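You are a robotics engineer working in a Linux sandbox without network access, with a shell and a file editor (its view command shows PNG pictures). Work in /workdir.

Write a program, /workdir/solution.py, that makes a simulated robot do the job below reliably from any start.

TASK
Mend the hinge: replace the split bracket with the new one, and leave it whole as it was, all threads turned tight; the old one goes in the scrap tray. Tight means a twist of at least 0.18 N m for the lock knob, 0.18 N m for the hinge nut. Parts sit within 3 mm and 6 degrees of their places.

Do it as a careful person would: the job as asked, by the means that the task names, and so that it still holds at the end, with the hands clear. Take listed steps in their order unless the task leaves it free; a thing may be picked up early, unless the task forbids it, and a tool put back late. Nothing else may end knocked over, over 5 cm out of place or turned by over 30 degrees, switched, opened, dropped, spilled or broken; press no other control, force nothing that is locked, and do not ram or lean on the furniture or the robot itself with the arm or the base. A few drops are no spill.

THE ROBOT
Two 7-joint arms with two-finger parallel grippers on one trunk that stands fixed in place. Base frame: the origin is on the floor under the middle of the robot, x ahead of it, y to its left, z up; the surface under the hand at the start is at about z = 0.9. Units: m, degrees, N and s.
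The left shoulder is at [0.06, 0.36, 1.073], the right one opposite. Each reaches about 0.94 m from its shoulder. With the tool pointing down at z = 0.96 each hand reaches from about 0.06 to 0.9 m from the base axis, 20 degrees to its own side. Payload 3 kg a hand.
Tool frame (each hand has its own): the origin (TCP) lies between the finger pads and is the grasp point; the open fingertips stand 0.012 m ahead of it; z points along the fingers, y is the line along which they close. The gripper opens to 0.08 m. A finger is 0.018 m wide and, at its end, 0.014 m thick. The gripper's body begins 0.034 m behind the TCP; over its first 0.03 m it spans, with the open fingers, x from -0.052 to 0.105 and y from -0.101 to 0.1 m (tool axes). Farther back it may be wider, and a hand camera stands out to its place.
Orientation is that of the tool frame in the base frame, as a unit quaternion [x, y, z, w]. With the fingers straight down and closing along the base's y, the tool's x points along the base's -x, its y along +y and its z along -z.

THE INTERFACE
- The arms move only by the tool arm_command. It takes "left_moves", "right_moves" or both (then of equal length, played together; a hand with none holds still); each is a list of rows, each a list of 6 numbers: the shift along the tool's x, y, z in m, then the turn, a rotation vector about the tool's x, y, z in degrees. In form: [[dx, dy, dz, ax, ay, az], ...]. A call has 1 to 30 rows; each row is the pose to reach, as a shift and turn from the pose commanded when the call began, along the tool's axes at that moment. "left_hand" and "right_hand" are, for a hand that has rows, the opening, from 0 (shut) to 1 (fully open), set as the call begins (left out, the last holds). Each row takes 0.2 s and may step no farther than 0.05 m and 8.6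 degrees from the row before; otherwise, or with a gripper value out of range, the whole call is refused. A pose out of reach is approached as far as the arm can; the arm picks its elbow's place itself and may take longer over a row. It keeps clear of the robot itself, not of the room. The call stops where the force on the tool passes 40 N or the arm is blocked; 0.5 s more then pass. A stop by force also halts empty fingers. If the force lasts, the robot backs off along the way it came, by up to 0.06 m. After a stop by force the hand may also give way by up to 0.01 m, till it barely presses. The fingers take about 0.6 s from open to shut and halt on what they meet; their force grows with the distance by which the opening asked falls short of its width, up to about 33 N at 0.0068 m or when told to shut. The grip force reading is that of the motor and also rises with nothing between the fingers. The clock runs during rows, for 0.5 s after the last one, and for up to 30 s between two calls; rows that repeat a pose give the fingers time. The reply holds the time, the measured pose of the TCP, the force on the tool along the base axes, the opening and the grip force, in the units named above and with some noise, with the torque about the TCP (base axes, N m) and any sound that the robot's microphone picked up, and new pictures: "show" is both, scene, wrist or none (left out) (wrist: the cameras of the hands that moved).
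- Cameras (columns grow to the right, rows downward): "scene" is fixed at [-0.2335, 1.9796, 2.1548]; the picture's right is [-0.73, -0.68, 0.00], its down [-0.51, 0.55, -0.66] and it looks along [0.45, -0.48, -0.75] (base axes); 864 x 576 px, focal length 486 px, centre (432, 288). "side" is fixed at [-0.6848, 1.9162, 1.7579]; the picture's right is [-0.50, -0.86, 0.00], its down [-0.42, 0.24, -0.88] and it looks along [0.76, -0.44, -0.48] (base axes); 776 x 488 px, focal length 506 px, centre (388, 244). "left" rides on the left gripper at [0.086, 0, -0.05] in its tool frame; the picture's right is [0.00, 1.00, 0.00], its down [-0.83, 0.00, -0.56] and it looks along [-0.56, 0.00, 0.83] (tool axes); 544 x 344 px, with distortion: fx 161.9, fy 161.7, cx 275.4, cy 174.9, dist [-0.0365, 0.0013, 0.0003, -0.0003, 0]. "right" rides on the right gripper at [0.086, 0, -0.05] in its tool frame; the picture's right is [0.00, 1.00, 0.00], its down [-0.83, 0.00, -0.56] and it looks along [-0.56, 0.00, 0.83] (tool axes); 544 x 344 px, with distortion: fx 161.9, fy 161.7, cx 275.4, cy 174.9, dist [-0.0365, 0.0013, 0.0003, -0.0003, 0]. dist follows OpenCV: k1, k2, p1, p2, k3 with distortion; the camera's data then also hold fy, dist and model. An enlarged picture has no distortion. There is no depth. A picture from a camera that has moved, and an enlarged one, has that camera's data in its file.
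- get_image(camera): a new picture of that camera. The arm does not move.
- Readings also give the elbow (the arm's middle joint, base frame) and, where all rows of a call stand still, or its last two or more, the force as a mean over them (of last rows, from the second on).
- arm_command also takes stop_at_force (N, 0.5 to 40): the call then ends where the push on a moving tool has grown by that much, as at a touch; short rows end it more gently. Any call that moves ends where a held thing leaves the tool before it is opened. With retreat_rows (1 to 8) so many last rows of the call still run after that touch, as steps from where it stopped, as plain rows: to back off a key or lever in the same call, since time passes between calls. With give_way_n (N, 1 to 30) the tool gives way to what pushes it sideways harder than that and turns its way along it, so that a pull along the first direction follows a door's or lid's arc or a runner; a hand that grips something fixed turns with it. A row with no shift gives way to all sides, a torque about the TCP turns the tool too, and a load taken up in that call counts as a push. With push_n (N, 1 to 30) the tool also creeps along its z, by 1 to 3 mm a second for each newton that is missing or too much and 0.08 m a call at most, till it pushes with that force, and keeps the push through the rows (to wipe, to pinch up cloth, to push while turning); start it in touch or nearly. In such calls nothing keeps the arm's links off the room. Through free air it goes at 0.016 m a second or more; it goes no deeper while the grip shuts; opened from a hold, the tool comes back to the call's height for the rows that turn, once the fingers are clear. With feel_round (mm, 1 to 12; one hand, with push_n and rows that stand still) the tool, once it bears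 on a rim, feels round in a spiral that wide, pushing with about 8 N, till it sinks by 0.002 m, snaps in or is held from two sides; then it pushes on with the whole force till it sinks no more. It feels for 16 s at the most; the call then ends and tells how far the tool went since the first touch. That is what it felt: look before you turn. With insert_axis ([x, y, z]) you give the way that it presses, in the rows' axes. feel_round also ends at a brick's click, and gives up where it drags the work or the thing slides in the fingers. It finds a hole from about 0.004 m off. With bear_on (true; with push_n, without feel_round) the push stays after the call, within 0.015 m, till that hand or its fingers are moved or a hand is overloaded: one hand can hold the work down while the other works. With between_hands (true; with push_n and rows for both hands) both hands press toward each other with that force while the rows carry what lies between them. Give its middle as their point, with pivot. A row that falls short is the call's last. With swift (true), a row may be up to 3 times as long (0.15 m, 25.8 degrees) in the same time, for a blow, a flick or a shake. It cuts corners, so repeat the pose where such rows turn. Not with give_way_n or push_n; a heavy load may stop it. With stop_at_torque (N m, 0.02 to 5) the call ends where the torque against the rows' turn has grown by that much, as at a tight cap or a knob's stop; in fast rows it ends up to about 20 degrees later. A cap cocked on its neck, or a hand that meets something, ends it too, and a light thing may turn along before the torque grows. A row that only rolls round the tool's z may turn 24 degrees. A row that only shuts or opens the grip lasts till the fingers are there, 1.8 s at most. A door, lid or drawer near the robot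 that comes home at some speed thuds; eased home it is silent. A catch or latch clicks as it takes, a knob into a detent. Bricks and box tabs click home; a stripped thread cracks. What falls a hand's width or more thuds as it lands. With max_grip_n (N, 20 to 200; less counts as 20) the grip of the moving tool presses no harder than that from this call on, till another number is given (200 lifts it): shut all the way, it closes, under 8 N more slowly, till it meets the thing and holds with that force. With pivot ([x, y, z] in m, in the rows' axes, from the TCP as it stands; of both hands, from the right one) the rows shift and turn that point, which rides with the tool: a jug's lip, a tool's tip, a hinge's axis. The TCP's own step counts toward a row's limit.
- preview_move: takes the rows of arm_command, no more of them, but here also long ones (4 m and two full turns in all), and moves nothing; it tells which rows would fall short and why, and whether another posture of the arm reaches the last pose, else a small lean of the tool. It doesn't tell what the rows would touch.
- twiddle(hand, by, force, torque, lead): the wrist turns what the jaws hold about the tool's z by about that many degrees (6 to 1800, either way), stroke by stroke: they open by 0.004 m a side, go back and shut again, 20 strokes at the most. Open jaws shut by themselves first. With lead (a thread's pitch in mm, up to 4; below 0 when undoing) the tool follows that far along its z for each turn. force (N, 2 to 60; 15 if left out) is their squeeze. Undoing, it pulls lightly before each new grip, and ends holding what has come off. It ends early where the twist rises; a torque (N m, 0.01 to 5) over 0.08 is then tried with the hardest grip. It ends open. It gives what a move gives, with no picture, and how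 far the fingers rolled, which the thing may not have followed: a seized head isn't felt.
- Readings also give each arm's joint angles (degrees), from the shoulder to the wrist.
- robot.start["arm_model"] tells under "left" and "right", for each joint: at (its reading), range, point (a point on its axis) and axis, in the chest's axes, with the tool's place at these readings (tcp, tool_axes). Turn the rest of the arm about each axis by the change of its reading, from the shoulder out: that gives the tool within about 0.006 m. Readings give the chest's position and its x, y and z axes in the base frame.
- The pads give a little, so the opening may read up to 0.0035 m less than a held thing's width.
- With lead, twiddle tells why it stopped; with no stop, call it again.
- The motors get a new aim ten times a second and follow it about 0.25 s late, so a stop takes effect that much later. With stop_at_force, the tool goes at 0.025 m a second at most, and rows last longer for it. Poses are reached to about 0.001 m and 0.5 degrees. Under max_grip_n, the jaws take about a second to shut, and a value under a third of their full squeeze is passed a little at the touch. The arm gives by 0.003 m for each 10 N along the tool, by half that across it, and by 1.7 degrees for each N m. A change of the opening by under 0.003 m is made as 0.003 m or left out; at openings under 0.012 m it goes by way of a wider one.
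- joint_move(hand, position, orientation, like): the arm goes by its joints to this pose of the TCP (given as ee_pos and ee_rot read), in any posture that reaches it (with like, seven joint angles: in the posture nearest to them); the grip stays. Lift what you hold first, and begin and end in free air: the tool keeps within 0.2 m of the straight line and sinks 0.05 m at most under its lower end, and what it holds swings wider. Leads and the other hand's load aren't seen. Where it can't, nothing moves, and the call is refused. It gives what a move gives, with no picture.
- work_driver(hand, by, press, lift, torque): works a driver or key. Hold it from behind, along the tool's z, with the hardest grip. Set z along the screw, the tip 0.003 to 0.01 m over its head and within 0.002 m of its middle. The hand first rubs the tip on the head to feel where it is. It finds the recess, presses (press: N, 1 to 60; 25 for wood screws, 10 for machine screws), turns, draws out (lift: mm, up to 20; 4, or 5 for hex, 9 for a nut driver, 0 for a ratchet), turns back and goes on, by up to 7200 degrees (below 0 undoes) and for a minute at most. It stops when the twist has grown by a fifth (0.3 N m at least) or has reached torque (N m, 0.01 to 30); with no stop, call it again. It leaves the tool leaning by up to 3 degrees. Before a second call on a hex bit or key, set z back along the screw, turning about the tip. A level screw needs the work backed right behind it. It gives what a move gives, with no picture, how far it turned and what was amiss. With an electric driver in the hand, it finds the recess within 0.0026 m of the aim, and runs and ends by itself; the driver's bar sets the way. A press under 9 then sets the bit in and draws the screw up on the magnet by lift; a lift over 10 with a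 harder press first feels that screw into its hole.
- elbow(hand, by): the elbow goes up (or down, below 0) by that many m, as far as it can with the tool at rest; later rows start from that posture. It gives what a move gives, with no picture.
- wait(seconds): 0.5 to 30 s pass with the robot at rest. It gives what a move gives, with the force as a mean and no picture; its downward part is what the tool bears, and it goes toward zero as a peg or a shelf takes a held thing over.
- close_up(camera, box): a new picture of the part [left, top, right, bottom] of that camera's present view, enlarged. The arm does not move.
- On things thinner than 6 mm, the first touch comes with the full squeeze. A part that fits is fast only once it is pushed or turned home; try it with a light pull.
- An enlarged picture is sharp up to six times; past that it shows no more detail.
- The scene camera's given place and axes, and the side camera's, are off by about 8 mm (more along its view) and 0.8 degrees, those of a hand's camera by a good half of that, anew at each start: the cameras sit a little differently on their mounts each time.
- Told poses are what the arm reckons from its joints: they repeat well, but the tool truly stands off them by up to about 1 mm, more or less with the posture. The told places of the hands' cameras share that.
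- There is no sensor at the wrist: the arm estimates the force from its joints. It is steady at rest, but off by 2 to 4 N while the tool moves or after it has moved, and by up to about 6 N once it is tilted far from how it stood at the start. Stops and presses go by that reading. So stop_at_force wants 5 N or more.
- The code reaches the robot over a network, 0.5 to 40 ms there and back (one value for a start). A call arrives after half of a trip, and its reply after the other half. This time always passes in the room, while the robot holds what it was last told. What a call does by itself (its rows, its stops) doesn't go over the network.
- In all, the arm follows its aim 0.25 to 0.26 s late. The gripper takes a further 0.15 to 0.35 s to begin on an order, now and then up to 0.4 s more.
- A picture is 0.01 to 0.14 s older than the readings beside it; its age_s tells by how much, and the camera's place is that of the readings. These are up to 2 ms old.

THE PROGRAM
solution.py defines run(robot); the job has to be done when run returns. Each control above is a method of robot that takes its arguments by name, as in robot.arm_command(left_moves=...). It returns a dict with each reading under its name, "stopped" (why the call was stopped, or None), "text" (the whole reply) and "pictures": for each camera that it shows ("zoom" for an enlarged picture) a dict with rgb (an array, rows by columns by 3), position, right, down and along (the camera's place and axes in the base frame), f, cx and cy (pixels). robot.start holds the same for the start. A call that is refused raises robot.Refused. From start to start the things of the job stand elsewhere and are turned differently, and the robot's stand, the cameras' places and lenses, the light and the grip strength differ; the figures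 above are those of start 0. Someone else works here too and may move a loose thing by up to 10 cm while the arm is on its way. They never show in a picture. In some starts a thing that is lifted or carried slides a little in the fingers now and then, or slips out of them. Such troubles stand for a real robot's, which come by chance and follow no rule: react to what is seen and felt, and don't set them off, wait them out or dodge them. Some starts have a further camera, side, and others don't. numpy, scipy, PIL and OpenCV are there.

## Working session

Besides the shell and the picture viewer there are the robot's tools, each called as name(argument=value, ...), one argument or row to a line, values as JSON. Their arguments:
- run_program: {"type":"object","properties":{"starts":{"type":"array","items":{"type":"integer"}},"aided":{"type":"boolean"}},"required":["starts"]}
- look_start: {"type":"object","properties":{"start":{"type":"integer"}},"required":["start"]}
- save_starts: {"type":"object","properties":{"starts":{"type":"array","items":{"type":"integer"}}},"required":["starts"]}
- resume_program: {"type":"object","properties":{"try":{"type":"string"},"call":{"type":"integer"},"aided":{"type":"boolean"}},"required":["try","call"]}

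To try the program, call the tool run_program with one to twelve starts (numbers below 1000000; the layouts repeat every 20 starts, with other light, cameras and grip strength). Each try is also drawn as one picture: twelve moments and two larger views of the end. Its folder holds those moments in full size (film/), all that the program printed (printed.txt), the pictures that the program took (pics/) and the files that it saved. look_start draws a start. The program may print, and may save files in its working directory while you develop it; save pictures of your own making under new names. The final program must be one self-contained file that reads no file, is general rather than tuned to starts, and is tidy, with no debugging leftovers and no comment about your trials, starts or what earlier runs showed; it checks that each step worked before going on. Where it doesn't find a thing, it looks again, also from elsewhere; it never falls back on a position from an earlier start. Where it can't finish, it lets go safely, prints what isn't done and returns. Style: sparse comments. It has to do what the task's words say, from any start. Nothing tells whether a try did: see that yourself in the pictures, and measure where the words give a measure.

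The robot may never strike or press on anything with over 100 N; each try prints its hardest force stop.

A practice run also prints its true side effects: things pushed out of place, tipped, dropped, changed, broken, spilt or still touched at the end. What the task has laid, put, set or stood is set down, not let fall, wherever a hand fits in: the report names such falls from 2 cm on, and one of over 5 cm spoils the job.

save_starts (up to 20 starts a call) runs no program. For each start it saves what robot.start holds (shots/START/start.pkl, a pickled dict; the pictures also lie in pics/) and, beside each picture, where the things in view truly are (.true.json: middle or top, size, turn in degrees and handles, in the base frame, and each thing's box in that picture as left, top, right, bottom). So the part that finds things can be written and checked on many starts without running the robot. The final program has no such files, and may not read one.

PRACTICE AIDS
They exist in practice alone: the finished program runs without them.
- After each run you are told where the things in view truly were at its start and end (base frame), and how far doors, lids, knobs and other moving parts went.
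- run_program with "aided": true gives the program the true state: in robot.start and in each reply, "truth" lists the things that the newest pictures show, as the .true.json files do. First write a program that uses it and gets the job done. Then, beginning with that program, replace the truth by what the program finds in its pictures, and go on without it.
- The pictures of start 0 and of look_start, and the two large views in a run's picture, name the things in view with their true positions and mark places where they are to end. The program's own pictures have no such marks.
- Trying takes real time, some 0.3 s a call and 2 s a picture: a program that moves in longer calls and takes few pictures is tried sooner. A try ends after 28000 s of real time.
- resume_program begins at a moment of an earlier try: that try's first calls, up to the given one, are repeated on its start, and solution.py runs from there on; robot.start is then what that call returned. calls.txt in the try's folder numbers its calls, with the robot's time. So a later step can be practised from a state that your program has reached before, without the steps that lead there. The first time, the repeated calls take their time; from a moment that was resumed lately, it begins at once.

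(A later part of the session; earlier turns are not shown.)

```bash
cd /workdir && cat src/b_arm.py; cat mock.py
```

```text
# Keeping clear: a box is [x, y, z, yaw, half length, half width], with z its top or, if it hangs, its underside

STAND = [at(0.03, 0, 0.01, 0, 0.175, 0.036), at(0.079, 0, 0.02, 0, 0.106, 0.027), at(-0.121, 0, 0.065, 0, 0.009, 0.022),
         at(0.1945, 0, 0.046, 0, 0.0085, 0.03), at(0.228, 0, 0.044, 0, 0.025, 0.014),
         *[at(x, 0, STUD_TOP, 0, 0.004, 0.004) for x in STUDS]]
# The bench, and what may lie on it behind the free strip round the stand; y is toward the robot
GROUND = [at(0, 0, 0.002, 0, 1, 1), at(0, -0.44, 0.04, 0, 1, 0.3)]
TRAY_WALLS = [box for side in (-1, 1) for box in (at(0, 0.047 * side, 0.03, 0, 0.124, 0.002),
                                                  at(0.122 * side, 0, 0.03, 0, 0.002, 0.049))]


def hand_boxes(opening):
    """The fingers, then the camera's bracket, the palm and the wrist in slices that can lean."""
    fingers = [at(0, side * (opening / 2 + half), z, 0, 0.01, half)
               for side in (-1, 1) for z, half in ((-0.012, 0.007), (0.01, 0.016))]
    body = (((-0.1, 0.034), (-0.04, 0.034), 7, 0.03), ((-0.03, 0.034), (0.03, 0.034), 7, 0.101),
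            ((0.03, 0.047), (0.03, 0.1), 5, 0.101), ((0.047, 0.042), (0.05, 0.2), 13, 0.05))
    return fingers + [at(x, 0, z, 0, 0.005, half) for *span, half in body for x, z in np.linspace(*span)]


def least_rise(pitch):
    """How low the TCP may come over a surface with the tool leaning so."""
    return 0.0025 - min(box[2] for box in boxes_at(at(pitch=pitch), hand_boxes(0)))


def part_box(shape, pose, side):
    corners = shape.corners(pose)
    middle = at(*corners.mean(0)[:2], side(corners[:, 2]), pose[3])
    return middle + at(0, 0, 0, 0, *np.abs((corners - middle[:3]) @ axes(middle)).max(0)[:2])


def tool_on(pose, grip):
    """The tool for a grip on a part. It follows a clear lean along the part and reaches its lower side."""
    tool = then(pose, level(grip))
    pitch, roll = tool[4:] * (np.abs(tool[4:]) > 10)
    return level(tool) + at(z=-0.01 * abs(np.sin(np.radians(roll))), pitch=grip[4] + pitch)


def tool_on_rim(shape, pose, yaw, pitch):
    """The tool for a grip across the rim of a round part that has tumbled."""
    rim = placed(pose, shape.edges[shape.edges[:, 9] == -1, :3]).mean(0)
    return at(*rim[:2], max(rim[2] + 0.003, shape.lowest(pose) + least_rise(pitch)), yaw, pitch)


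def boxes_at(pose, boxes):
    boxes = np.array(boxes)
    centres = placed(pose, boxes[:, :3]) - np.outer(boxes[:, 4], [0, 0, abs(np.sin(np.radians(pose[4])))])
    return list(np.c_[centres, boxes[:, 3] + pose[3], boxes[:, 4:]])


def room(hanging, standing):
    """The least gap between hanging boxes and the standing ones that reach up to them."""
    a, b = np.array(hanging).T[:, :, None], np.array(standing).T[:, None]
    cos, sin = np.abs(np.cos(np.radians(a[3] - b[3]))), np.abs(np.sin(np.radians(a[3] - b[3])))
    gaps = []
    for one, other in ((a, b), (b, a)):
        offset = (b[0] - a[0] + 1j * (b[1] - a[1])) * np.exp(-1j * np.radians(one[3]))
        gaps += [np.abs(offset.real) - one[4] - other[4] * cos - other[5] * sin,
                 np.abs(offset.imag) - one[5] - other[4] * sin - other[5] * cos]
    return np.where(a[2] < b[2], np.max(gaps, 0), 1).min()


# Moving

@dataclass(eq=False)
class Part:
    name: str
    shape: Shape
    seat: np.ndarray = None  # on the hinge
    spot: np.ndarray = None  # where to lay it aside, in the hinge's frame with y toward the robot
    pose: np.ndarray = None
    lost: bool = False
    opening: float = 0.05


class Arm:
    def __init__(self, robot, name, side):
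        self.robot, self.name, self.side = robot, name, side
        self.shoulder = np.array([0.06, 0.36 * side])
        self.mount, self.hinge = np.zeros(6), None
        self.load = self.hold = None
        self.shut = self.wound = False
        self.read(robot.start)
        self.aim = self.pose.copy()
        self.first_view = View(robot.start['pictures'][name], self.pose, self.mount)

    def read(self, reply):
        hand = Rotation.from_quat(reply[self.name + '_ee_rot']).as_matrix()
        self.pose = self.unwound(posed(reply[self.name + '_ee_pos'], hand @ DOWN))
        self.width = reply[self.name + '_grip_width']
        self.moment = reply[self.name + '_moment'][2]
        self.swivel = np.abs(reply[self.name + '_joint angles'][:5:2]).max()

    def easy_yaw(self, pose):
        """The yaw there with the wrist in the middle of its range."""
        return bearing(self.shoulder, pose) - 45 * self.side

    def unwound(self, pose):
        return pose + at(yaw=wrap(pose[3] - self.easy_yaw(pose)) + self.easy_yaw(pose) - pose[3])

    def facing(self, pose):
        """A pose or box in the hinge's frame, from one whose y is toward the robot."""
        front = np.sign(inverse(self.hinge)[1])
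        return pose * np.array([1, front, 1, front, 1, 1])

    def spare_reach(self, pose):
        wrist = then(pose, at(z=0.21))
        return 0.088 + np.sqrt(0.715 ** 2 - (wrist[2] - 1.073) ** 2) - apart(wrist, self.shoulder)

    def in_reach(self, pose):
        inward = (self.shoulder - pose[:2]) / apart(pose, self.shoulder)
        return pose + at(*inward * max(0.02 - self.spare_reach(pose), 0))

    def send(self, rows, end, opening=None, **options):
        """Plays rows that lead to the pose end; False where a touch or twist that was asked for stopped them."""
        if opening is not None:
            options[self.name + '_hand'], self.shut = min(opening / 0.08, 1.0), opening == 0
        try:
            reply = self.robot.arm_command(**{self.name + '_moves': np.array(rows, float).tolist()}, **options)
        except self.robot.Refused as refusal:
            raise Mishap(f'refused: {refusal}')
        self.read(reply)
        stopped, short = reply['stopped'] or '', 'out of reach' in reply['text']
        self.wound |= short
        if "row's line" in stopped and 'push_n' not in options:
            way = end - self.aim
            self.aim = self.aim + way * np.clip((self.pose - self.aim)[:3] @ way[:3] / (way[:3] @ way[:3] + 1e-12), 0, 1)
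        else:
            self.aim = self.pose.copy() if stopped or short or 'push_n' in options else end.copy()
        if self.load and ('left the tool' in stopped or self.width < min(self.load.shape.grips.values()) - 0.012):
            self.load.pose, self.load.lost = self.load_pose(), True
            self.load = None
            raise Mishap('slipped out of the fingers')
        touched = 'stop_at_force' in options and 'limit' in stopped
        if short or (stopped and 'asked' not in stopped and not touched):
            raise Mishap(stopped or 'out of reach')
        return not stopped

    def row(self, pose):
        hand = axes(self.aim) @ DOWN
        turn = Rotation.from_matrix(hand.T @ axes(pose) @ DOWN).as_rotvec(degrees=True)
        return np.r_[(pose - self.aim)[:3] @ hand, turn]

    def follow(self, path, **options):
        while path:
            count = sum(abs(pose[3] - self.aim[3]) < 165 for pose in path[:30])
            if not self.send([self.row(pose) for pose in path[:count]], path[count - 1], **options):
                return False
            path = path[count:]
        return True

    def go(self, pose, settle=0, step=0.045, **options):
        way = self.unwound(pose) - self.aim
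        swift = not self.load and abs(way[3]) > 30
        steps = np.linalg.norm(way[:3]) / (0.02 if self.load else step), np.linalg.norm(way[3:]) / (18 if swift else 8)
        count = max(int(np.ceil(max(steps))), 1)
        path = [self.aim + way * min(i / count, 1) for i in range(1, count + settle + 1)]
        return self.follow(path, **options, **({'swift': True} if swift else {}))

    def go_exactly(self, pose, **options):
        self.go(pose, settle=2, **options)
        for _ in range(2):
            miss = self.unwound(pose) - self.pose
            if np.linalg.norm(miss[:3]) < 0.0004 and np.linalg.norm(miss[3:]) < 0.25:
                break
            self.aim = self.pose.copy()
            self.go(pose, settle=1)

    def go_to_height(self, z, **options):
        return self.go(raised(self.aim, z), **options)

    def travel(self, pose):
        if self.aim[2] < TRAVEL - 0.002:
            self.go_to_height(TRAVEL)
        self.go(self.in_reach(pose), settle=2)

    def rest(self):
        """Goes aside, and there unwinds its joints where they have wound up."""
        pose = at(0.36, 0.52 * self.side, BENCH + 0.3, 13 * self.side)
        if apart(self.aim, pose) > 0.02:
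            with suppress(Mishap):
                self.travel(raised(self.aim, pose[2]))
                self.travel(pose)
        if self.wound or self.swivel > 70 or apart(self.aim, pose) > 0.02:
            turn = Rotation.from_matrix(axes(pose) @ DOWN).as_quat()
            try:
                self.read(self.robot.joint_move(hand=self.name, position=pose[:3].tolist(), orientation=turn.tolist(),
                                                like=REST_JOINTS))
            except self.robot.Refused as refusal:
                raise Mishap(f'refused: {refusal}')
            self.aim, self.wound = self.pose.copy(), False

    def grip(self, opening):
        self.send([np.zeros(6)], self.aim, opening)

    def stroke(self, position, by, opening, **options):
        """Sets the fingers, then turns the wrist anticlockwise from above while it creeps to the position."""
        end = at(*position, self.aim[3] + by)
        last = np.r_[self.row(end)[:3], 0, 0, -by]
        count = max(int(np.ceil(abs(by) / 24)), 1)
        return self.send([last * i / count for i in range(count + 1)], np.r_[end[:4], self.aim[4:]], opening, **options)

    def pulls_free(self):
        start = self.pose[2]
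        self.go_to_height(start + 0.0025)
        return self.pose[2] - start > 0.0013

    def twist(self, opening):
        """Turns on against a seated thread, lets go and gives the twist that it bore."""
        moments = []
        for _ in range(5):
            self.send([[0, 0, 0, 0, 0, 6]], self.aim - at(yaw=6))
            moments.append(self.moment)
        for _ in range(3):
            self.grip(opening)
            moments.append(self.moment)
        return np.mean(moments[:5]) - np.mean(moments[5:])

    def see(self, points=None):
        """A picture of the whole view, or enlarged round the points."""
        if points is None:
            reply = self.robot.get_image(camera=self.name)
            return View(reply['pictures'][self.name], self.pose, self.mount)
        whole = View(self.first_view.picture, self.pose, self.mount)
        pixels, size = whole.project(points), np.array(whole.rgb.shape[1::-1])
        low = np.clip(pixels.min(0) - 8, 0, size - 44)
        high = np.clip(pixels.max(0) + 8, low + 44, size)
        reply = self.robot.close_up(camera=self.name, box=[int(n) for n in (*low, *high)])
        return View(reply['pictures']['zoom'], self.pose, self.mount)

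    def load_pose(self):
        return then(self.pose, self.hold)

    def tool_for(self, goal):
        return self.unwound(then(goal, inverse(self.hold)))

    def check_hold(self):
        """Measures how the load sits in the fingers; False where it can't be made out."""
        shape, pose = self.load.shape, self.load_pose()
        view = self.see(shape.corners(pose, 0.01))
        for leans in ((0,), (-14, -7, 7, 14)):
            poses = [then(self.pose, at(pitch=lean), self.hold, at(z=z))
                     for lean in leans for z in np.arange(-0.006, 0.005, 0.002)]
            score, found = fit_free([view], shape, poses, 0.01, 36 if shape is KNOB else 3, 0.0005)[0]
            if score > MATCH + 0.05:
                self.hold = then(inverse(self.pose), found)
                return True
        return False
"""A crude stand-in for the robot, to catch logic errors."""
import sys,glob,json,pickle,time,importlib
import numpy as np, cv2
from scipy.spatial.transform import Rotation
import main as m
from main import at,then,inverse,axes,placed,posed,DOWN,apart,wrap,level,circle,slab,hull,star
class Refused(Exception): pass
GEO=dict(nut=[(circle(12.8),6,16,(215,160,50),[(0,3.3)])],knob=[(star(19.2,2.3),10.2,22.4,(230,200,30),[])],
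 cheek=[(hull(circle(23),circle(15,116)),0,8,(210,50,50),[(0,4.2),(58,3.2),(116,3.2)])],spacer=[(slab(-43,43,13,5),0,22,(30,60,140),[(-29,3.5),(29,3.5)])],
 handle=[(m.HEAD_LINE,3,17,(90,90,95),[(0,4.5)]),(slab(-170,-40,11,3),0,20,(200,200,200),[])],ring=[(circle(21.8),0,8,(230,230,220),[(0,4.5)])],
 old=[(m.BRACKET_LINE,0,28,(25,25,30),[(0,4.5),(58,3.5),(116,3.5)])],new=[(m.BRACKET_LINE,0,28,(30,30,35),[(0,4.5),(58,3.7),(116,3.7)])],
 tray=[(slab(-123.5,123.5,48.5,8),29.9,30,(130,140,150),[])])
SH=dict(nutA=m.NUT,nutB=m.NUT,knob=m.KNOB,cheek=m.CHEEK,spacer=m.SPACER,handle=m.HANDLE,ring=m.RING,old=m.SPLIT_BRACKET,new=m.BRACKET,tray=m.TRAY)
SEAT=dict(nutA=at(.058,0,.078),nutB=at(.116,0,.078),knob=at(z=.078),cheek=at(z=.07),spacer=at(.087,0,.048),handle=at(z=.053),ring=at(z=.048),old=at(z=.02),new=at(z=.02))
class Robot:
    Refused=Refused
    def __init__(s,st,trouble=0):
        s.rng=np.random.default_rng(st); s.trouble=trouble; T={}
        for f in glob.glob(f'shots/{st%20}/pics/*.true.json'):
            for t in json.load(open(f))['things']: T[t['name']]=t
        d=pickle.load(open(f'shots/{st%20}/start.pkl','rb')); s.lens={k:v for k,v in d['pictures']['left'].items() if k!='rgb'}
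        sp=T['spacer block']['centre']; s.H=at(sp[0],sp[1]-.087,.9,90)
        s.P={k:then(s.H,v) for k,v in SEAT.items()}
        b=T['bracket']; s.P['new']=then(at(*b['centre'][:2],.9,b['yaw']+180),at(-.077)); s.P['tray']=s.H+at(-.065,-.35)
        s.depth=dict(nutA=.006,nutB=.006,knob=.006)
        s.A={a:dict(p=np.array(d[a+'_ee_pos']),R=DOWN.copy(),w=.08,held=None,M=0,mount=np.r_[s.rng.normal(0,.003,3),s.rng.normal(0,.005,3)]) for a in ('left','right')}
        for a in s.A.values(): a['cp']=a['p'].copy()
        s.t=0; s.n=0; s.pics=0; s.ev=[]; s.start=s.reply(); s.start['pictures']={a:s.render(a,dict(s.lens),(544,344)) for a in s.A}
    def reply(s,stopped=None,text=''):
        o=dict(stopped=stopped,text=text,time_s=s.t)
        for n,a in s.A.items():
            o[n+'_ee_pos']=a['p']+s.rng.normal(0,1e-4,3); o[n+'_ee_rot']=Rotation.from_matrix(a['R']).as_quat(); o[n+'_grip_width']=a['w']; o[n+'_moment']=[0,0,a['M']+s.rng.normal(0,.05)]; o[n+'_force']=[0,0,0]; o[n+'_joint angles']=[0,0,a.get('j3',0),100,0,80,0]
        return o
    def joint_move(s,hand,position,orientation,like):
        a=s.A[hand]; a['p']=np.array(position); a['cp']=a['p'].copy(); a['R']=Rotation.from_quat(orientation).as_matrix(); a['j3']=0; s.ev.append('JM'); return s.reply()
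    def tool(s,a): return posed(a['p'],a['R']@DOWN)
    def render(s,n,lens,size):
        a=s.A[n]; lens['rgb']=np.zeros((8,8,3)); v=m.View(lens,s.tool(a),a['mount']); im=np.full((size[1],size[0],3),(70,60,50),'u1'); L=[]
        for k,p in s.P.items():
            for g in GEO[k.rstrip('AB')]: L.append((0 if k=='tray' else p[2]+g[2]/1000,k,p,g))
        for _,k,p,(line,z0,z1,col,hs) in sorted(L,key=lambda x:x[0]):
            if ((then(p,SH[k].middle)[:3]-v.eye)@v.axes[:,2])<.05: continue
            line=np.array(line,float); line=np.vstack([np.linspace(x,y,max(2,int(np.linalg.norm(x-y)/8))) for x,y in zip(line,np.roll(line,-1,0))])
            pr=lambda l,z:np.clip(v.project(placed(p,np.c_[l,np.full(len(l),z)]/1000))*16,-3e4,3e4).astype('i4')
            lo,hi=pr(line,z0),pr(line,z1)
            for i in range(len(lo)): cv2.fillPoly(im,[np.array([lo[i-1],lo[i],hi[i],hi[i-1]])],[c*(.55 if z0!=21 else .9) for c in col],cv2.LINE_AA,4)
            cv2.fillPoly(im,[hi],col,cv2.LINE_AA,4)
            for x,r in hs: cv2.fillPoly(im,[pr(circle(r,x),z1)],(100,90,80) if k in('old','new') else (10,10,10),cv2.LINE_AA,4)
            if k=='new':
                for x in (136.8,160): cv2.polylines(im,[pr(np.array([[x,-14],[x,14]]),28)],False,(90,90,90),1,cv2.LINE_AA,4)
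        lens['rgb']=np.clip(im+s.rng.normal(0,2,im.shape),0,255).astype('u1'); s.pics+=1; s.last=lens['rgb']; return lens
    def get_image(s,camera): return dict(s.reply(),pictures={camera:s.render(camera,dict(s.lens),(544,344))})
    def close_up(s,camera,box):
        l,t,r,b=box; assert 0<=l<r<=544 and 0<=t<b<=344,box
        z=min(544/(r-l),346/(b-t)); L=s.lens; cx,cy=(l+r)/2,(t+b)/2
        return dict(s.reply(),pictures=dict(zoom=s.render(camera,dict(f=L['f']*z,cx=272+(L['cx']-cx)*z,cy=173+(L['cy']-cy)*z),(544,346))))
    def floor(s,k,p):
        q=then(inverse(s.H),p)
        if k in SEAT:
            e=then(inverse(SEAT[k]),q)
            if np.linalg.norm(e[:2])<.002 and (SH[k].repeat<180 or abs(wrap(e[3]*360/SH[k].repeat))<3): return .9+SEAT[k][2]+(.006 if k in s.depth else 0)
            if np.linalg.norm(e[:2])<.012: return .986
        e=then(inverse(s.P['tray']),p,SH[k].middle)
        return .904 if abs(e[0])<.12 and abs(e[1])<.045 else .9
    def drop(s,a):
        k=a['held'][0]; a['held']=None
        if s.depth.get(k,0)>0: return
        z=s.floor(k,s.P[k])
        if z==.986: s.P[k][0]-=.05; z=.9
        if s.P[k][2]-z>.004: s.ev.append('fall %s %.3f'%(k,s.P[k][2]-z))
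        s.P[k]=level(s.P[k],z)
    def arm_command(s,**kw):
        n='left' if 'left_moves' in kw else 'right'; a=s.A[n]; rows=np.array(kw[n+'_moves']); s.n+=1
        if not 1<=len(rows)<=30: raise Refused('rows %d'%len(rows))
        d=np.diff(np.vstack([np.zeros(6),rows]),axis=0); sw=3 if kw.get('swift') else 1
        for r in d:
            if np.linalg.norm(r[:3])>.05*sw or np.linalg.norm(r[3:])>(24.001 if np.abs(r[3:5]).max()<1e-9 and np.linalg.norm(r[:3])<.0005 else 8.6*sw): s.ev.append('REFUSED %s'%r); raise Refused('step')
        if n+'_hand' in kw:
            w=kw[n+'_hand']*.08
            if w>0:
                if a['held']: s.drop(a)
                a['w']=w; a['M']=0
            elif not a['held']:
                a['w']=0
                for k,p in sorted(s.P.items(),key=lambda x:-x[1][2]):
                    e=then(inverse(p),s.tool(a))
                    if k!='tray' and abs(e[0]-SH[k].middle[0])<SH[k].length/2 and abs(e[1])<.006 and abs(e[2]-SH[k].rise)<.005:
                        a['held']=k,inverse(e); g=SH[k].grips; a['w']=g[min(g,key=lambda x:abs(x-e[0]))]; break
        p0,R0=a['cp'].copy(),a['R'].copy(); prev=np.zeros(6); s.t+=.5
        for i,r in enumerate(rows):
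            sub=max(1,int(np.linalg.norm((r-prev)[:3])/.002)); s.t+=max(.2,np.linalg.norm((r-prev)[:3])/.025*('stop_at_force' in kw))
            for u in range(1,sub+1):
                q=prev+(r-prev)*u/sub; a['cp']=p0+R0@q[:3]; a['p']=a['cp'].copy(); a['R']=R0@Rotation.from_rotvec(q[3:],degrees=True).as_matrix(); turn=(r-prev)[5]/sub
                sh=np.array([.06,.36 if n=='left' else -.36])
                if np.linalg.norm(a['p'][:2]-sh)>.09+np.sqrt(.715**2-(a['p'][2]-.863)**2): s.ev.append('REACH'); a['cp']=a['p']=p0; return s.reply(None,'out of reach')
                if not a['held']: continue
                k,h=a['held']; p=then(s.tool(a),h); z=s.floor(k,p)
                if k in s.depth and (s.depth[k]>0 or (turn>0 and abs(p[2]-z)<.002 and .98<z<.985)):
                    s.depth[k]+=turn/360*SH[k].lead; a['M']=0
                    if s.depth[k]>=.006:
                        s.depth[k]=.006; a['M']=.5
                        if 'stop_at_torque' in kw and turn>0: return s.reply('the torque grew by the amount asked')
                    s.P[k]=at(*then(s.H,SEAT[k])[:2],.984-max(s.depth[k],0),p[3]); a['p'][2]+=s.P[k][2]-p[2]; continue
                if p[2]<z and s.P[k][2]>z-.003:
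                    a['p'][2]+=z-p[2]; deep=z-p[2]; p[2]=z
                    if deep*3300>kw.get('stop_at_force',40):
                        s.P[k]=p; a['cp']=a['p'].copy(); return s.reply("the force on the tool changed by as much as was asked; the commanded pose now lies on the row's line" if 'stop_at_force' in kw else 'passed its limit')
                moved=np.linalg.norm((p-s.P[k])[:3]); s.P[k]=p
                if s.rng.random()<s.trouble*moved*.5:
                    s.ev.append('SLIP '+k); a['j3']=90*(s.rng.random()<.3); s.drop(a); a['w']=0; return s.reply('the held thing left the tool')
                if s.rng.random()<s.trouble*moved: a['held']=k,h+at(*s.rng.normal(0,.002,1),0,-s.rng.uniform(0,.002)); s.ev.append('slide '+k)
            prev=r
        if not a['held'] and s.rng.random()<s.trouble*.1:
            for k,p in s.P.items():
                if p[2]==.9 and k!='tray' and apart(then(p,SH[k].middle),a['p'])<.05 and a['p'][2]>.94:
                    for _ in range(20):
                        q=p+at(*s.rng.uniform(-.07,.07,2),0,s.rng.uniform(-20,20))
                        O=m.boxes_at(s.H,m.STAND)+[m.part_box(SH[j],x,max) for j,x in s.P.items() if j!=k]
                        if m.room([m.part_box(SH[k],q,min)],O)>.015: s.P[k]=q; s.ev.append('MOVE '+k); break
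        return s.reply()
if __name__=='__main__':
    for st in map(int,sys.argv[2:]):
        r=Robot(st,float(sys.argv[1])); t0=time.time(); J=m.Job(r); out=[]
        take=J.take; persist=J.persist
        rake=J.rake; J.rake=lambda p:(r.ev.append('RAKE '+p.name),rake(p))
        def tk(part,grip):
            along,turn=grip[0],grip[3]
            out.append('%s:%s%s'%(part.name.split()[0][:3],J.arm.name[0].upper(),'' if along==list(part.shape.grips)[0] else along)+("'" if turn==180 else '')); return take(part,grip)
        J.take=tk
        init=m.Mishap.__init__
        m.Mishap.__init__=lambda e,*a: (r.ev.append('! '+str(a[0])),Exception.__init__(e,*a))[1]
        m.print=lambda t: t.startswith('The hinge') or r.ev.insert(0,t[8:])
        J.run()
        bad=[k for k in SEAT if k!='old' and (apart(r.P[k],then(r.H,SEAT[k]))>.003 or abs(r.P[k][2]-.9-SEAT[k][2])>.001)]
        print(st,'t %.0f calls %d pics %d cpu %.0f'%(r.t,r.n,r.pics,time.time()-t0),'BAD %s'%bad if bad else 'ok',' '.join(out)[:200],str([e[:34] for e in r.ev if e[:4] not in ("slid","fall")])[:int(__import__("os").environ.get("W",300))],flush=True)
```

```bash
cd /workdir && sed -n 370,420p src/c_job.py; (OMP_NUM_THREADS=1 python3 mock.py 0 13 14 15 16 17 18 19 0 1 2 > t1.txt 2>&1 &) ; OMP_NUM_THREADS=1 timeout 560 python3 mock.py 0 3 4 5 6 7 8 9 10 11 12 > t2.txt 2>&1; cat t1.txt t2.txt
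```

```text
    def take(self, part, grip):
        arm, shape = self.arm, part.shape
        width = shape.grips[grip[0]]
        part.opening = width + 0.012
        if shape.round:
            turn = at(yaw=grip[3] - grip[3] % shape.repeat if shape.repeat else grip[3])
            part.pose, part.seat, grip = then(part.pose, turn), then(part.seat, turn), grip - turn
        for reach in (0.012, 0.005):
            pose = self.sight(part, reach, 12 if shape is KNOB else 4)
            if pose is None:
                raise Mishap(f"the {part.name} isn't where it was")
            part.pose = pose
            tool = tool_on(pose, grip)
            if reach > 0.01:
                over = max(part_box(shape, pose, max)[2] + 0.025, arm.hinge[2] + 0.045)
                arm.go_exactly(raised(tool, over), opening=part.opening, step=0.02)
        self.note_seat(part)
        self.close_on(part, tool, width)
        arm.load, arm.hold = part, inverse(grip)
        self.strays.pop(part, None)
        self.lift(part)
        if not arm.check_hold():
            raise Mishap(f'the {part.name} hangs askew')

    def close_on(self, part, tool, width):
        arm = self.arm
        arm.go(raised(tool, arm.aim[2]))
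        if not any(arm.go(tool, stop_at_force=8) or arm.pose[2] < tool[2] + 0.002 for _ in range(2)):
            self.blocked.append(tool)
            part.lost = True
            raise Mishap(f'the fingers met something at the {part.name}')
        if self.on_stud(part):
            self.unscrew(part)
        else:
            arm.grip(0)
        if abs(arm.width - width) > 0.004:
            arm.grip(part.opening)
            self.blocked.append(tool)
            part.lost = True
            raise Mishap(f'the fingers missed the {part.name}')

    def note_seat(self, part):
        """Refines where this arm finds the hinge, from a part that sits on its studs."""
        arm = self.arm
        miss = part.pose - self.seat(part)
        if np.linalg.norm(miss[:3]) < 0.003 and part is not self.handle:
            middle = at(part.seat[0]) + part.shape.middle
            turn = wrap(miss[3]) if part.shape.length > 0.1 else 0
            shift = (then(part.pose, part.shape.middle) - then(arm.hinge, middle)) * [1, 1, 0, 0, 0, 0]
            arm.hinge = then(then(arm.hinge, middle) + 0.35 * (shift + at(yaw=turn)), -middle)
13 t 826 calls 469 pics 126 cpu 55 ok out:L inn:R loc:L hin:L' spa:R0.018 han:R fri:R spl:R new:L' fri:R spa:R0.018 han:R' han:L' hin:L' loc:L inn:L out:L ['RAKE handle arm']
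14 t 737 calls 420 pics 112 cpu 33 ok out:L inn:L loc:L hin:L' spa:L' han:L' fri:L' spl:R new:L' fri:L spa:L' han:L' hin:L' loc:L inn:L out:L []
15 t 829 calls 499 pics 128 cpu 39 ok out:R inn:R loc:R hin:R spa:R han:R fri:R spl:R new:L' fri:R spa:R han:R han:R' hin:R loc:R inn:R out:R ["! the handle arm doesn't go onto i"]
16 t 762 calls 428 pics 122 cpu 48 ok out:R inn:R loc:L hin:L' spa:L' han:L' fri:L' spl:R new:L' fri:L spa:L' han:L' hin:L' loc:L inn:L out:L []
17 t 746 calls 419 pics 112 cpu 33 ok out:L inn:R loc:L hin:L' spa:L0.018' han:L' fri:L' spl:R new:L' fri:L spa:L0.018' han:L' hin:L' loc:L inn:L out:L []
18 t 884 calls 491 pics 136 cpu 73 ok out:L inn:R loc:L hin:L' spa:L' han:R fri:R spl:R new:L' fri:L spa:L' han:R han:R han:L' hin:L' loc:L inn:L out:L ['! the handle arm hangs askew', 'REACH', '! out of reach', 'JM']
19 t 752 calls 412 pics 117 cpu 47 ok out:R inn:R loc:L hin:L' spa:L' han:L' fri:L' spl:R new:L' fri:L spa:L' han:L' hin:L' loc:L inn:L out:L []
3 t 785 calls 455 pics 122 cpu 36 ok out:R inn:R loc:L hin:L' spa:L' han:L' fri:L' spl:R new:L new:L' fri:L spa:L' han:L' hin:L' loc:L inn:L out:L []
4 t 756 calls 428 pics 113 cpu 34 ok out:R inn:R loc:R hin:R spa:R han:R fri:R spl:R new:L' fri:R spa:R han:L' hin:L' loc:L inn:L out:L []
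5 t 825 calls 473 pics 123 cpu 37 ok out:R inn:R loc:R hin:R spa:R han:R fri:R spl:R new:R0.11' new:L' fri:R spa:R han:L' hin:L' loc:L inn:L out:L []
6 t 753 calls 419 pics 116 cpu 52 ok out:R inn:R loc:R hin:R spa:R han:R fri:R spl:R new:L' fri:L spa:R han:L' hin:L' loc:L inn:L out:L ['RAKE handle arm']
7 t 727 calls 399 pics 111 cpu 35 ok out:R inn:R loc:L hin:L' spa:L' han:L' fri:L' spl:R new:L0.09' fri:L spa:L' han:L' hin:L' loc:L inn:L out:L []
8 t 738 calls 413 pics 112 cpu 33 ok out:R inn:R loc:L hin:L' spa:L' han:L' fri:L' spl:R new:L' fri:L spa:L' han:L' hin:L' loc:L inn:L out:L []
9 t 740 calls 415 pics 112 cpu 33 ok out:R inn:R loc:L hin:L' spa:L' han:L' fri:L' spl:R new:L' fri:L spa:L' han:L' hin:L' loc:L inn:L out:L []
10 t 742 calls 413 pics 112 cpu 33 ok out:R inn:R loc:L hin:L' spa:L' han:L' fri:L' spl:R new:L0.09' fri:L spa:L' han:L' hin:L' loc:L inn:L out:L []
11 t 728 calls 402 pics 110 cpu 33 ok out:R inn:R loc:L hin:L' spa:L' han:L' fri:L' spl:R new:L' fri:L spa:L' han:L' hin:L' loc:L inn:L out:L []
12 t 721 calls 403 pics 110 cpu 32 ok out:L inn:L loc:L hin:L' spa:L' han:L' fri:L' spl:R new:L' fri:L spa:L' han:L' hin:L' loc:L inn:L out:L []
```

```bash
cd /workdir && cat t1.txt; sed -n 1,130p src/a_vision.py
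```

```text
13 t 826 calls 469 pics 126 cpu 55 ok out:L inn:R loc:L hin:L' spa:R0.018 han:R fri:R spl:R new:L' fri:R spa:R0.018 han:R' han:L' hin:L' loc:L inn:L out:L ['RAKE handle arm']
14 t 737 calls 420 pics 112 cpu 33 ok out:L inn:L loc:L hin:L' spa:L' han:L' fri:L' spl:R new:L' fri:L spa:L' han:L' hin:L' loc:L inn:L out:L []
15 t 829 calls 499 pics 128 cpu 39 ok out:R inn:R loc:R hin:R spa:R han:R fri:R spl:R new:L' fri:R spa:R han:R han:R' hin:R loc:R inn:R out:R ["! the handle arm doesn't go onto i"]
16 t 762 calls 428 pics 122 cpu 48 ok out:R inn:R loc:L hin:L' spa:L' han:L' fri:L' spl:R new:L' fri:L spa:L' han:L' hin:L' loc:L inn:L out:L []
17 t 746 calls 419 pics 112 cpu 33 ok out:L inn:R loc:L hin:L' spa:L0.018' han:L' fri:L' spl:R new:L' fri:L spa:L0.018' han:L' hin:L' loc:L inn:L out:L []
18 t 884 calls 491 pics 136 cpu 73 ok out:L inn:R loc:L hin:L' spa:L' han:R fri:R spl:R new:L' fri:L spa:L' han:R han:R han:L' hin:L' loc:L inn:L out:L ['! the handle arm hangs askew', 'REACH', '! out of reach', 'JM']
19 t 752 calls 412 pics 117 cpu 47 ok out:R inn:R loc:L hin:L' spa:L' han:L' fri:L' spl:R new:L' fri:L spa:L' han:L' hin:L' loc:L inn:L out:L []
0 t 770 calls 434 pics 115 cpu 34 ok out:R inn:R loc:L hin:L' spa:L' han:L' fri:L' spl:R new:L' fri:L spa:L' han:L' hin:L' loc:L inn:L out:L []
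"""Mends the hinge: strips it to its studs, scraps the split bracket and builds it up again on the new one.

A pose is [x, y, z, yaw, pitch, roll] in m and degrees, of a part's underside or of a tool that points down.
The hinge's frame stands on the bench under the knob's stud, with x toward the two nuts.
"""
from contextlib import suppress
from dataclasses import dataclass
from functools import reduce
from itertools import chain, islice, permutations, product

import cv2
import numpy as np
from numpy.lib.stride_tricks import sliding_window_view
from scipy.optimize import least_squares
from scipy.spatial.transform import Rotation

BENCH = 0.9
TRAVEL = BENCH + 0.16
STUDS = 0, 0.058, 0.116
STUD_TOP = 0.086
NUT_SEAT = 0.078
THREAD = 0.006
STROKE = 252
TIGHT = 0.18
MATCH = 0.5
TILTS = 0, -12, -20, 15, 30, 45
PITCHES = -25, 54
ROLLING = 0.11
REST_JOINTS = [-28, -40, 0, 136, 0, 84, -15]
DOWN = np.diag([-1.0, 1.0, -1.0])
CAMERA_PLACE = np.array([0.086, 0, -0.05])
CAMERA_AXES = np.array([[0, 1, 0], [-0.8269, 0, -0.5623], [-0.5623, 0, 0.8269]]).T


class Mishap(Exception):
    """A step went wrong and can be tried again."""


class Unfinished(Exception):
    """The job can't go on."""


# Poses

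def at(x=0.0, y=0.0, z=0.0, yaw=0.0, pitch=0.0, roll=0.0):
    return np.array([x, y, z, yaw, pitch, roll], float)


def axes(pose):
    return Rotation.from_euler('ZYX', pose[3:], degrees=True).as_matrix()


def posed(position, matrix):
    yaw = np.arctan2(matrix[1, 0], matrix[0, 0])
    ahead, left = np.array([[np.cos(yaw), np.sin(yaw)], [-np.sin(yaw), np.cos(yaw)]]) @ matrix[:2]
    return np.r_[position, np.degrees([yaw, np.arctan2(-matrix[2, 0], ahead[0]), np.arctan2(-left[2], left[1])])]


def placed(pose, points):
    return pose[:3] + points @ axes(pose).T


def then(*poses):
    return reduce(lambda a, b: posed(placed(a, b[:3]), axes(a) @ axes(b)), poses)


def inverse(pose):
    return posed(-pose[:3] @ axes(pose), axes(pose).T)


def level(pose, z=None):
    return at(pose[0], pose[1], pose[2] if z is None else z, pose[3])


def raised(pose, z):
    return pose + at(z=z - pose[2])


def tilt(pose):
    return np.degrees(np.arccos(np.clip(axes(pose)[2, 2], -1, 1)))


def apart(a, b):
    return np.linalg.norm(a[:2] - b[:2])


def bearing(a, b):
    return np.degrees(np.arctan2(b[1] - a[1], b[0] - a[0]))


def wrap(angle):
    return (angle + 180) % 360 - 180


# Shapes, drawn in mm

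def circle(r, x=0.0, first=0, last=360):
    t = np.radians(np.linspace(first, last, 73))
    return np.c_[x + r * np.cos(t), r * np.sin(t)]


def hull(*lines):
    points = cv2.convexHull(np.vstack(lines).astype('f4'))[:, 0]
    return np.vstack([points, points[:1]])


def slab(x0, x1, half, r):
    return hull(*[circle(r) + [x, y] for x in (x0 + r, x1 - r) for y in (r - half, half - r)])


def star(r, depth):
    t = np.linspace(0, 2 * np.pi, 121)
    return (r - depth * np.cos(5 * t))[:, None] * np.c_[np.cos(t), np.sin(t)]


def edge(line, z, bevel=0.0, weight=1.0, side=1, horizon=-1.0):
    """Rows of point, tangent, weight, side, bevel and horizon along the top (side 1) or foot of an anticlockwise wall.

    The horizon is the sine of the least angle over its face from which the edge shows.
    """
    line = np.array(line, float)
    run = np.r_[0, np.cumsum(np.linalg.norm(np.diff(line, axis=0), axis=1))]
    count = int(run[-1])
    steps = (np.arange(count) + 0.5) * run[-1] / count
    before, points, after = (np.c_[np.interp(steps + d, run, line[:, 0]), np.interp(steps + d, run, line[:, 1])]
                             for d in (-0.4, 0, 0.4))
    tangents = (after - before) / np.linalg.norm(after - before, axis=1, keepdims=True)
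    return np.c_[points / 1000, np.full(count, z / 1000), tangents,
                 np.tile([0, weight, side, bevel / 1000, horizon], (count, 1))]
```

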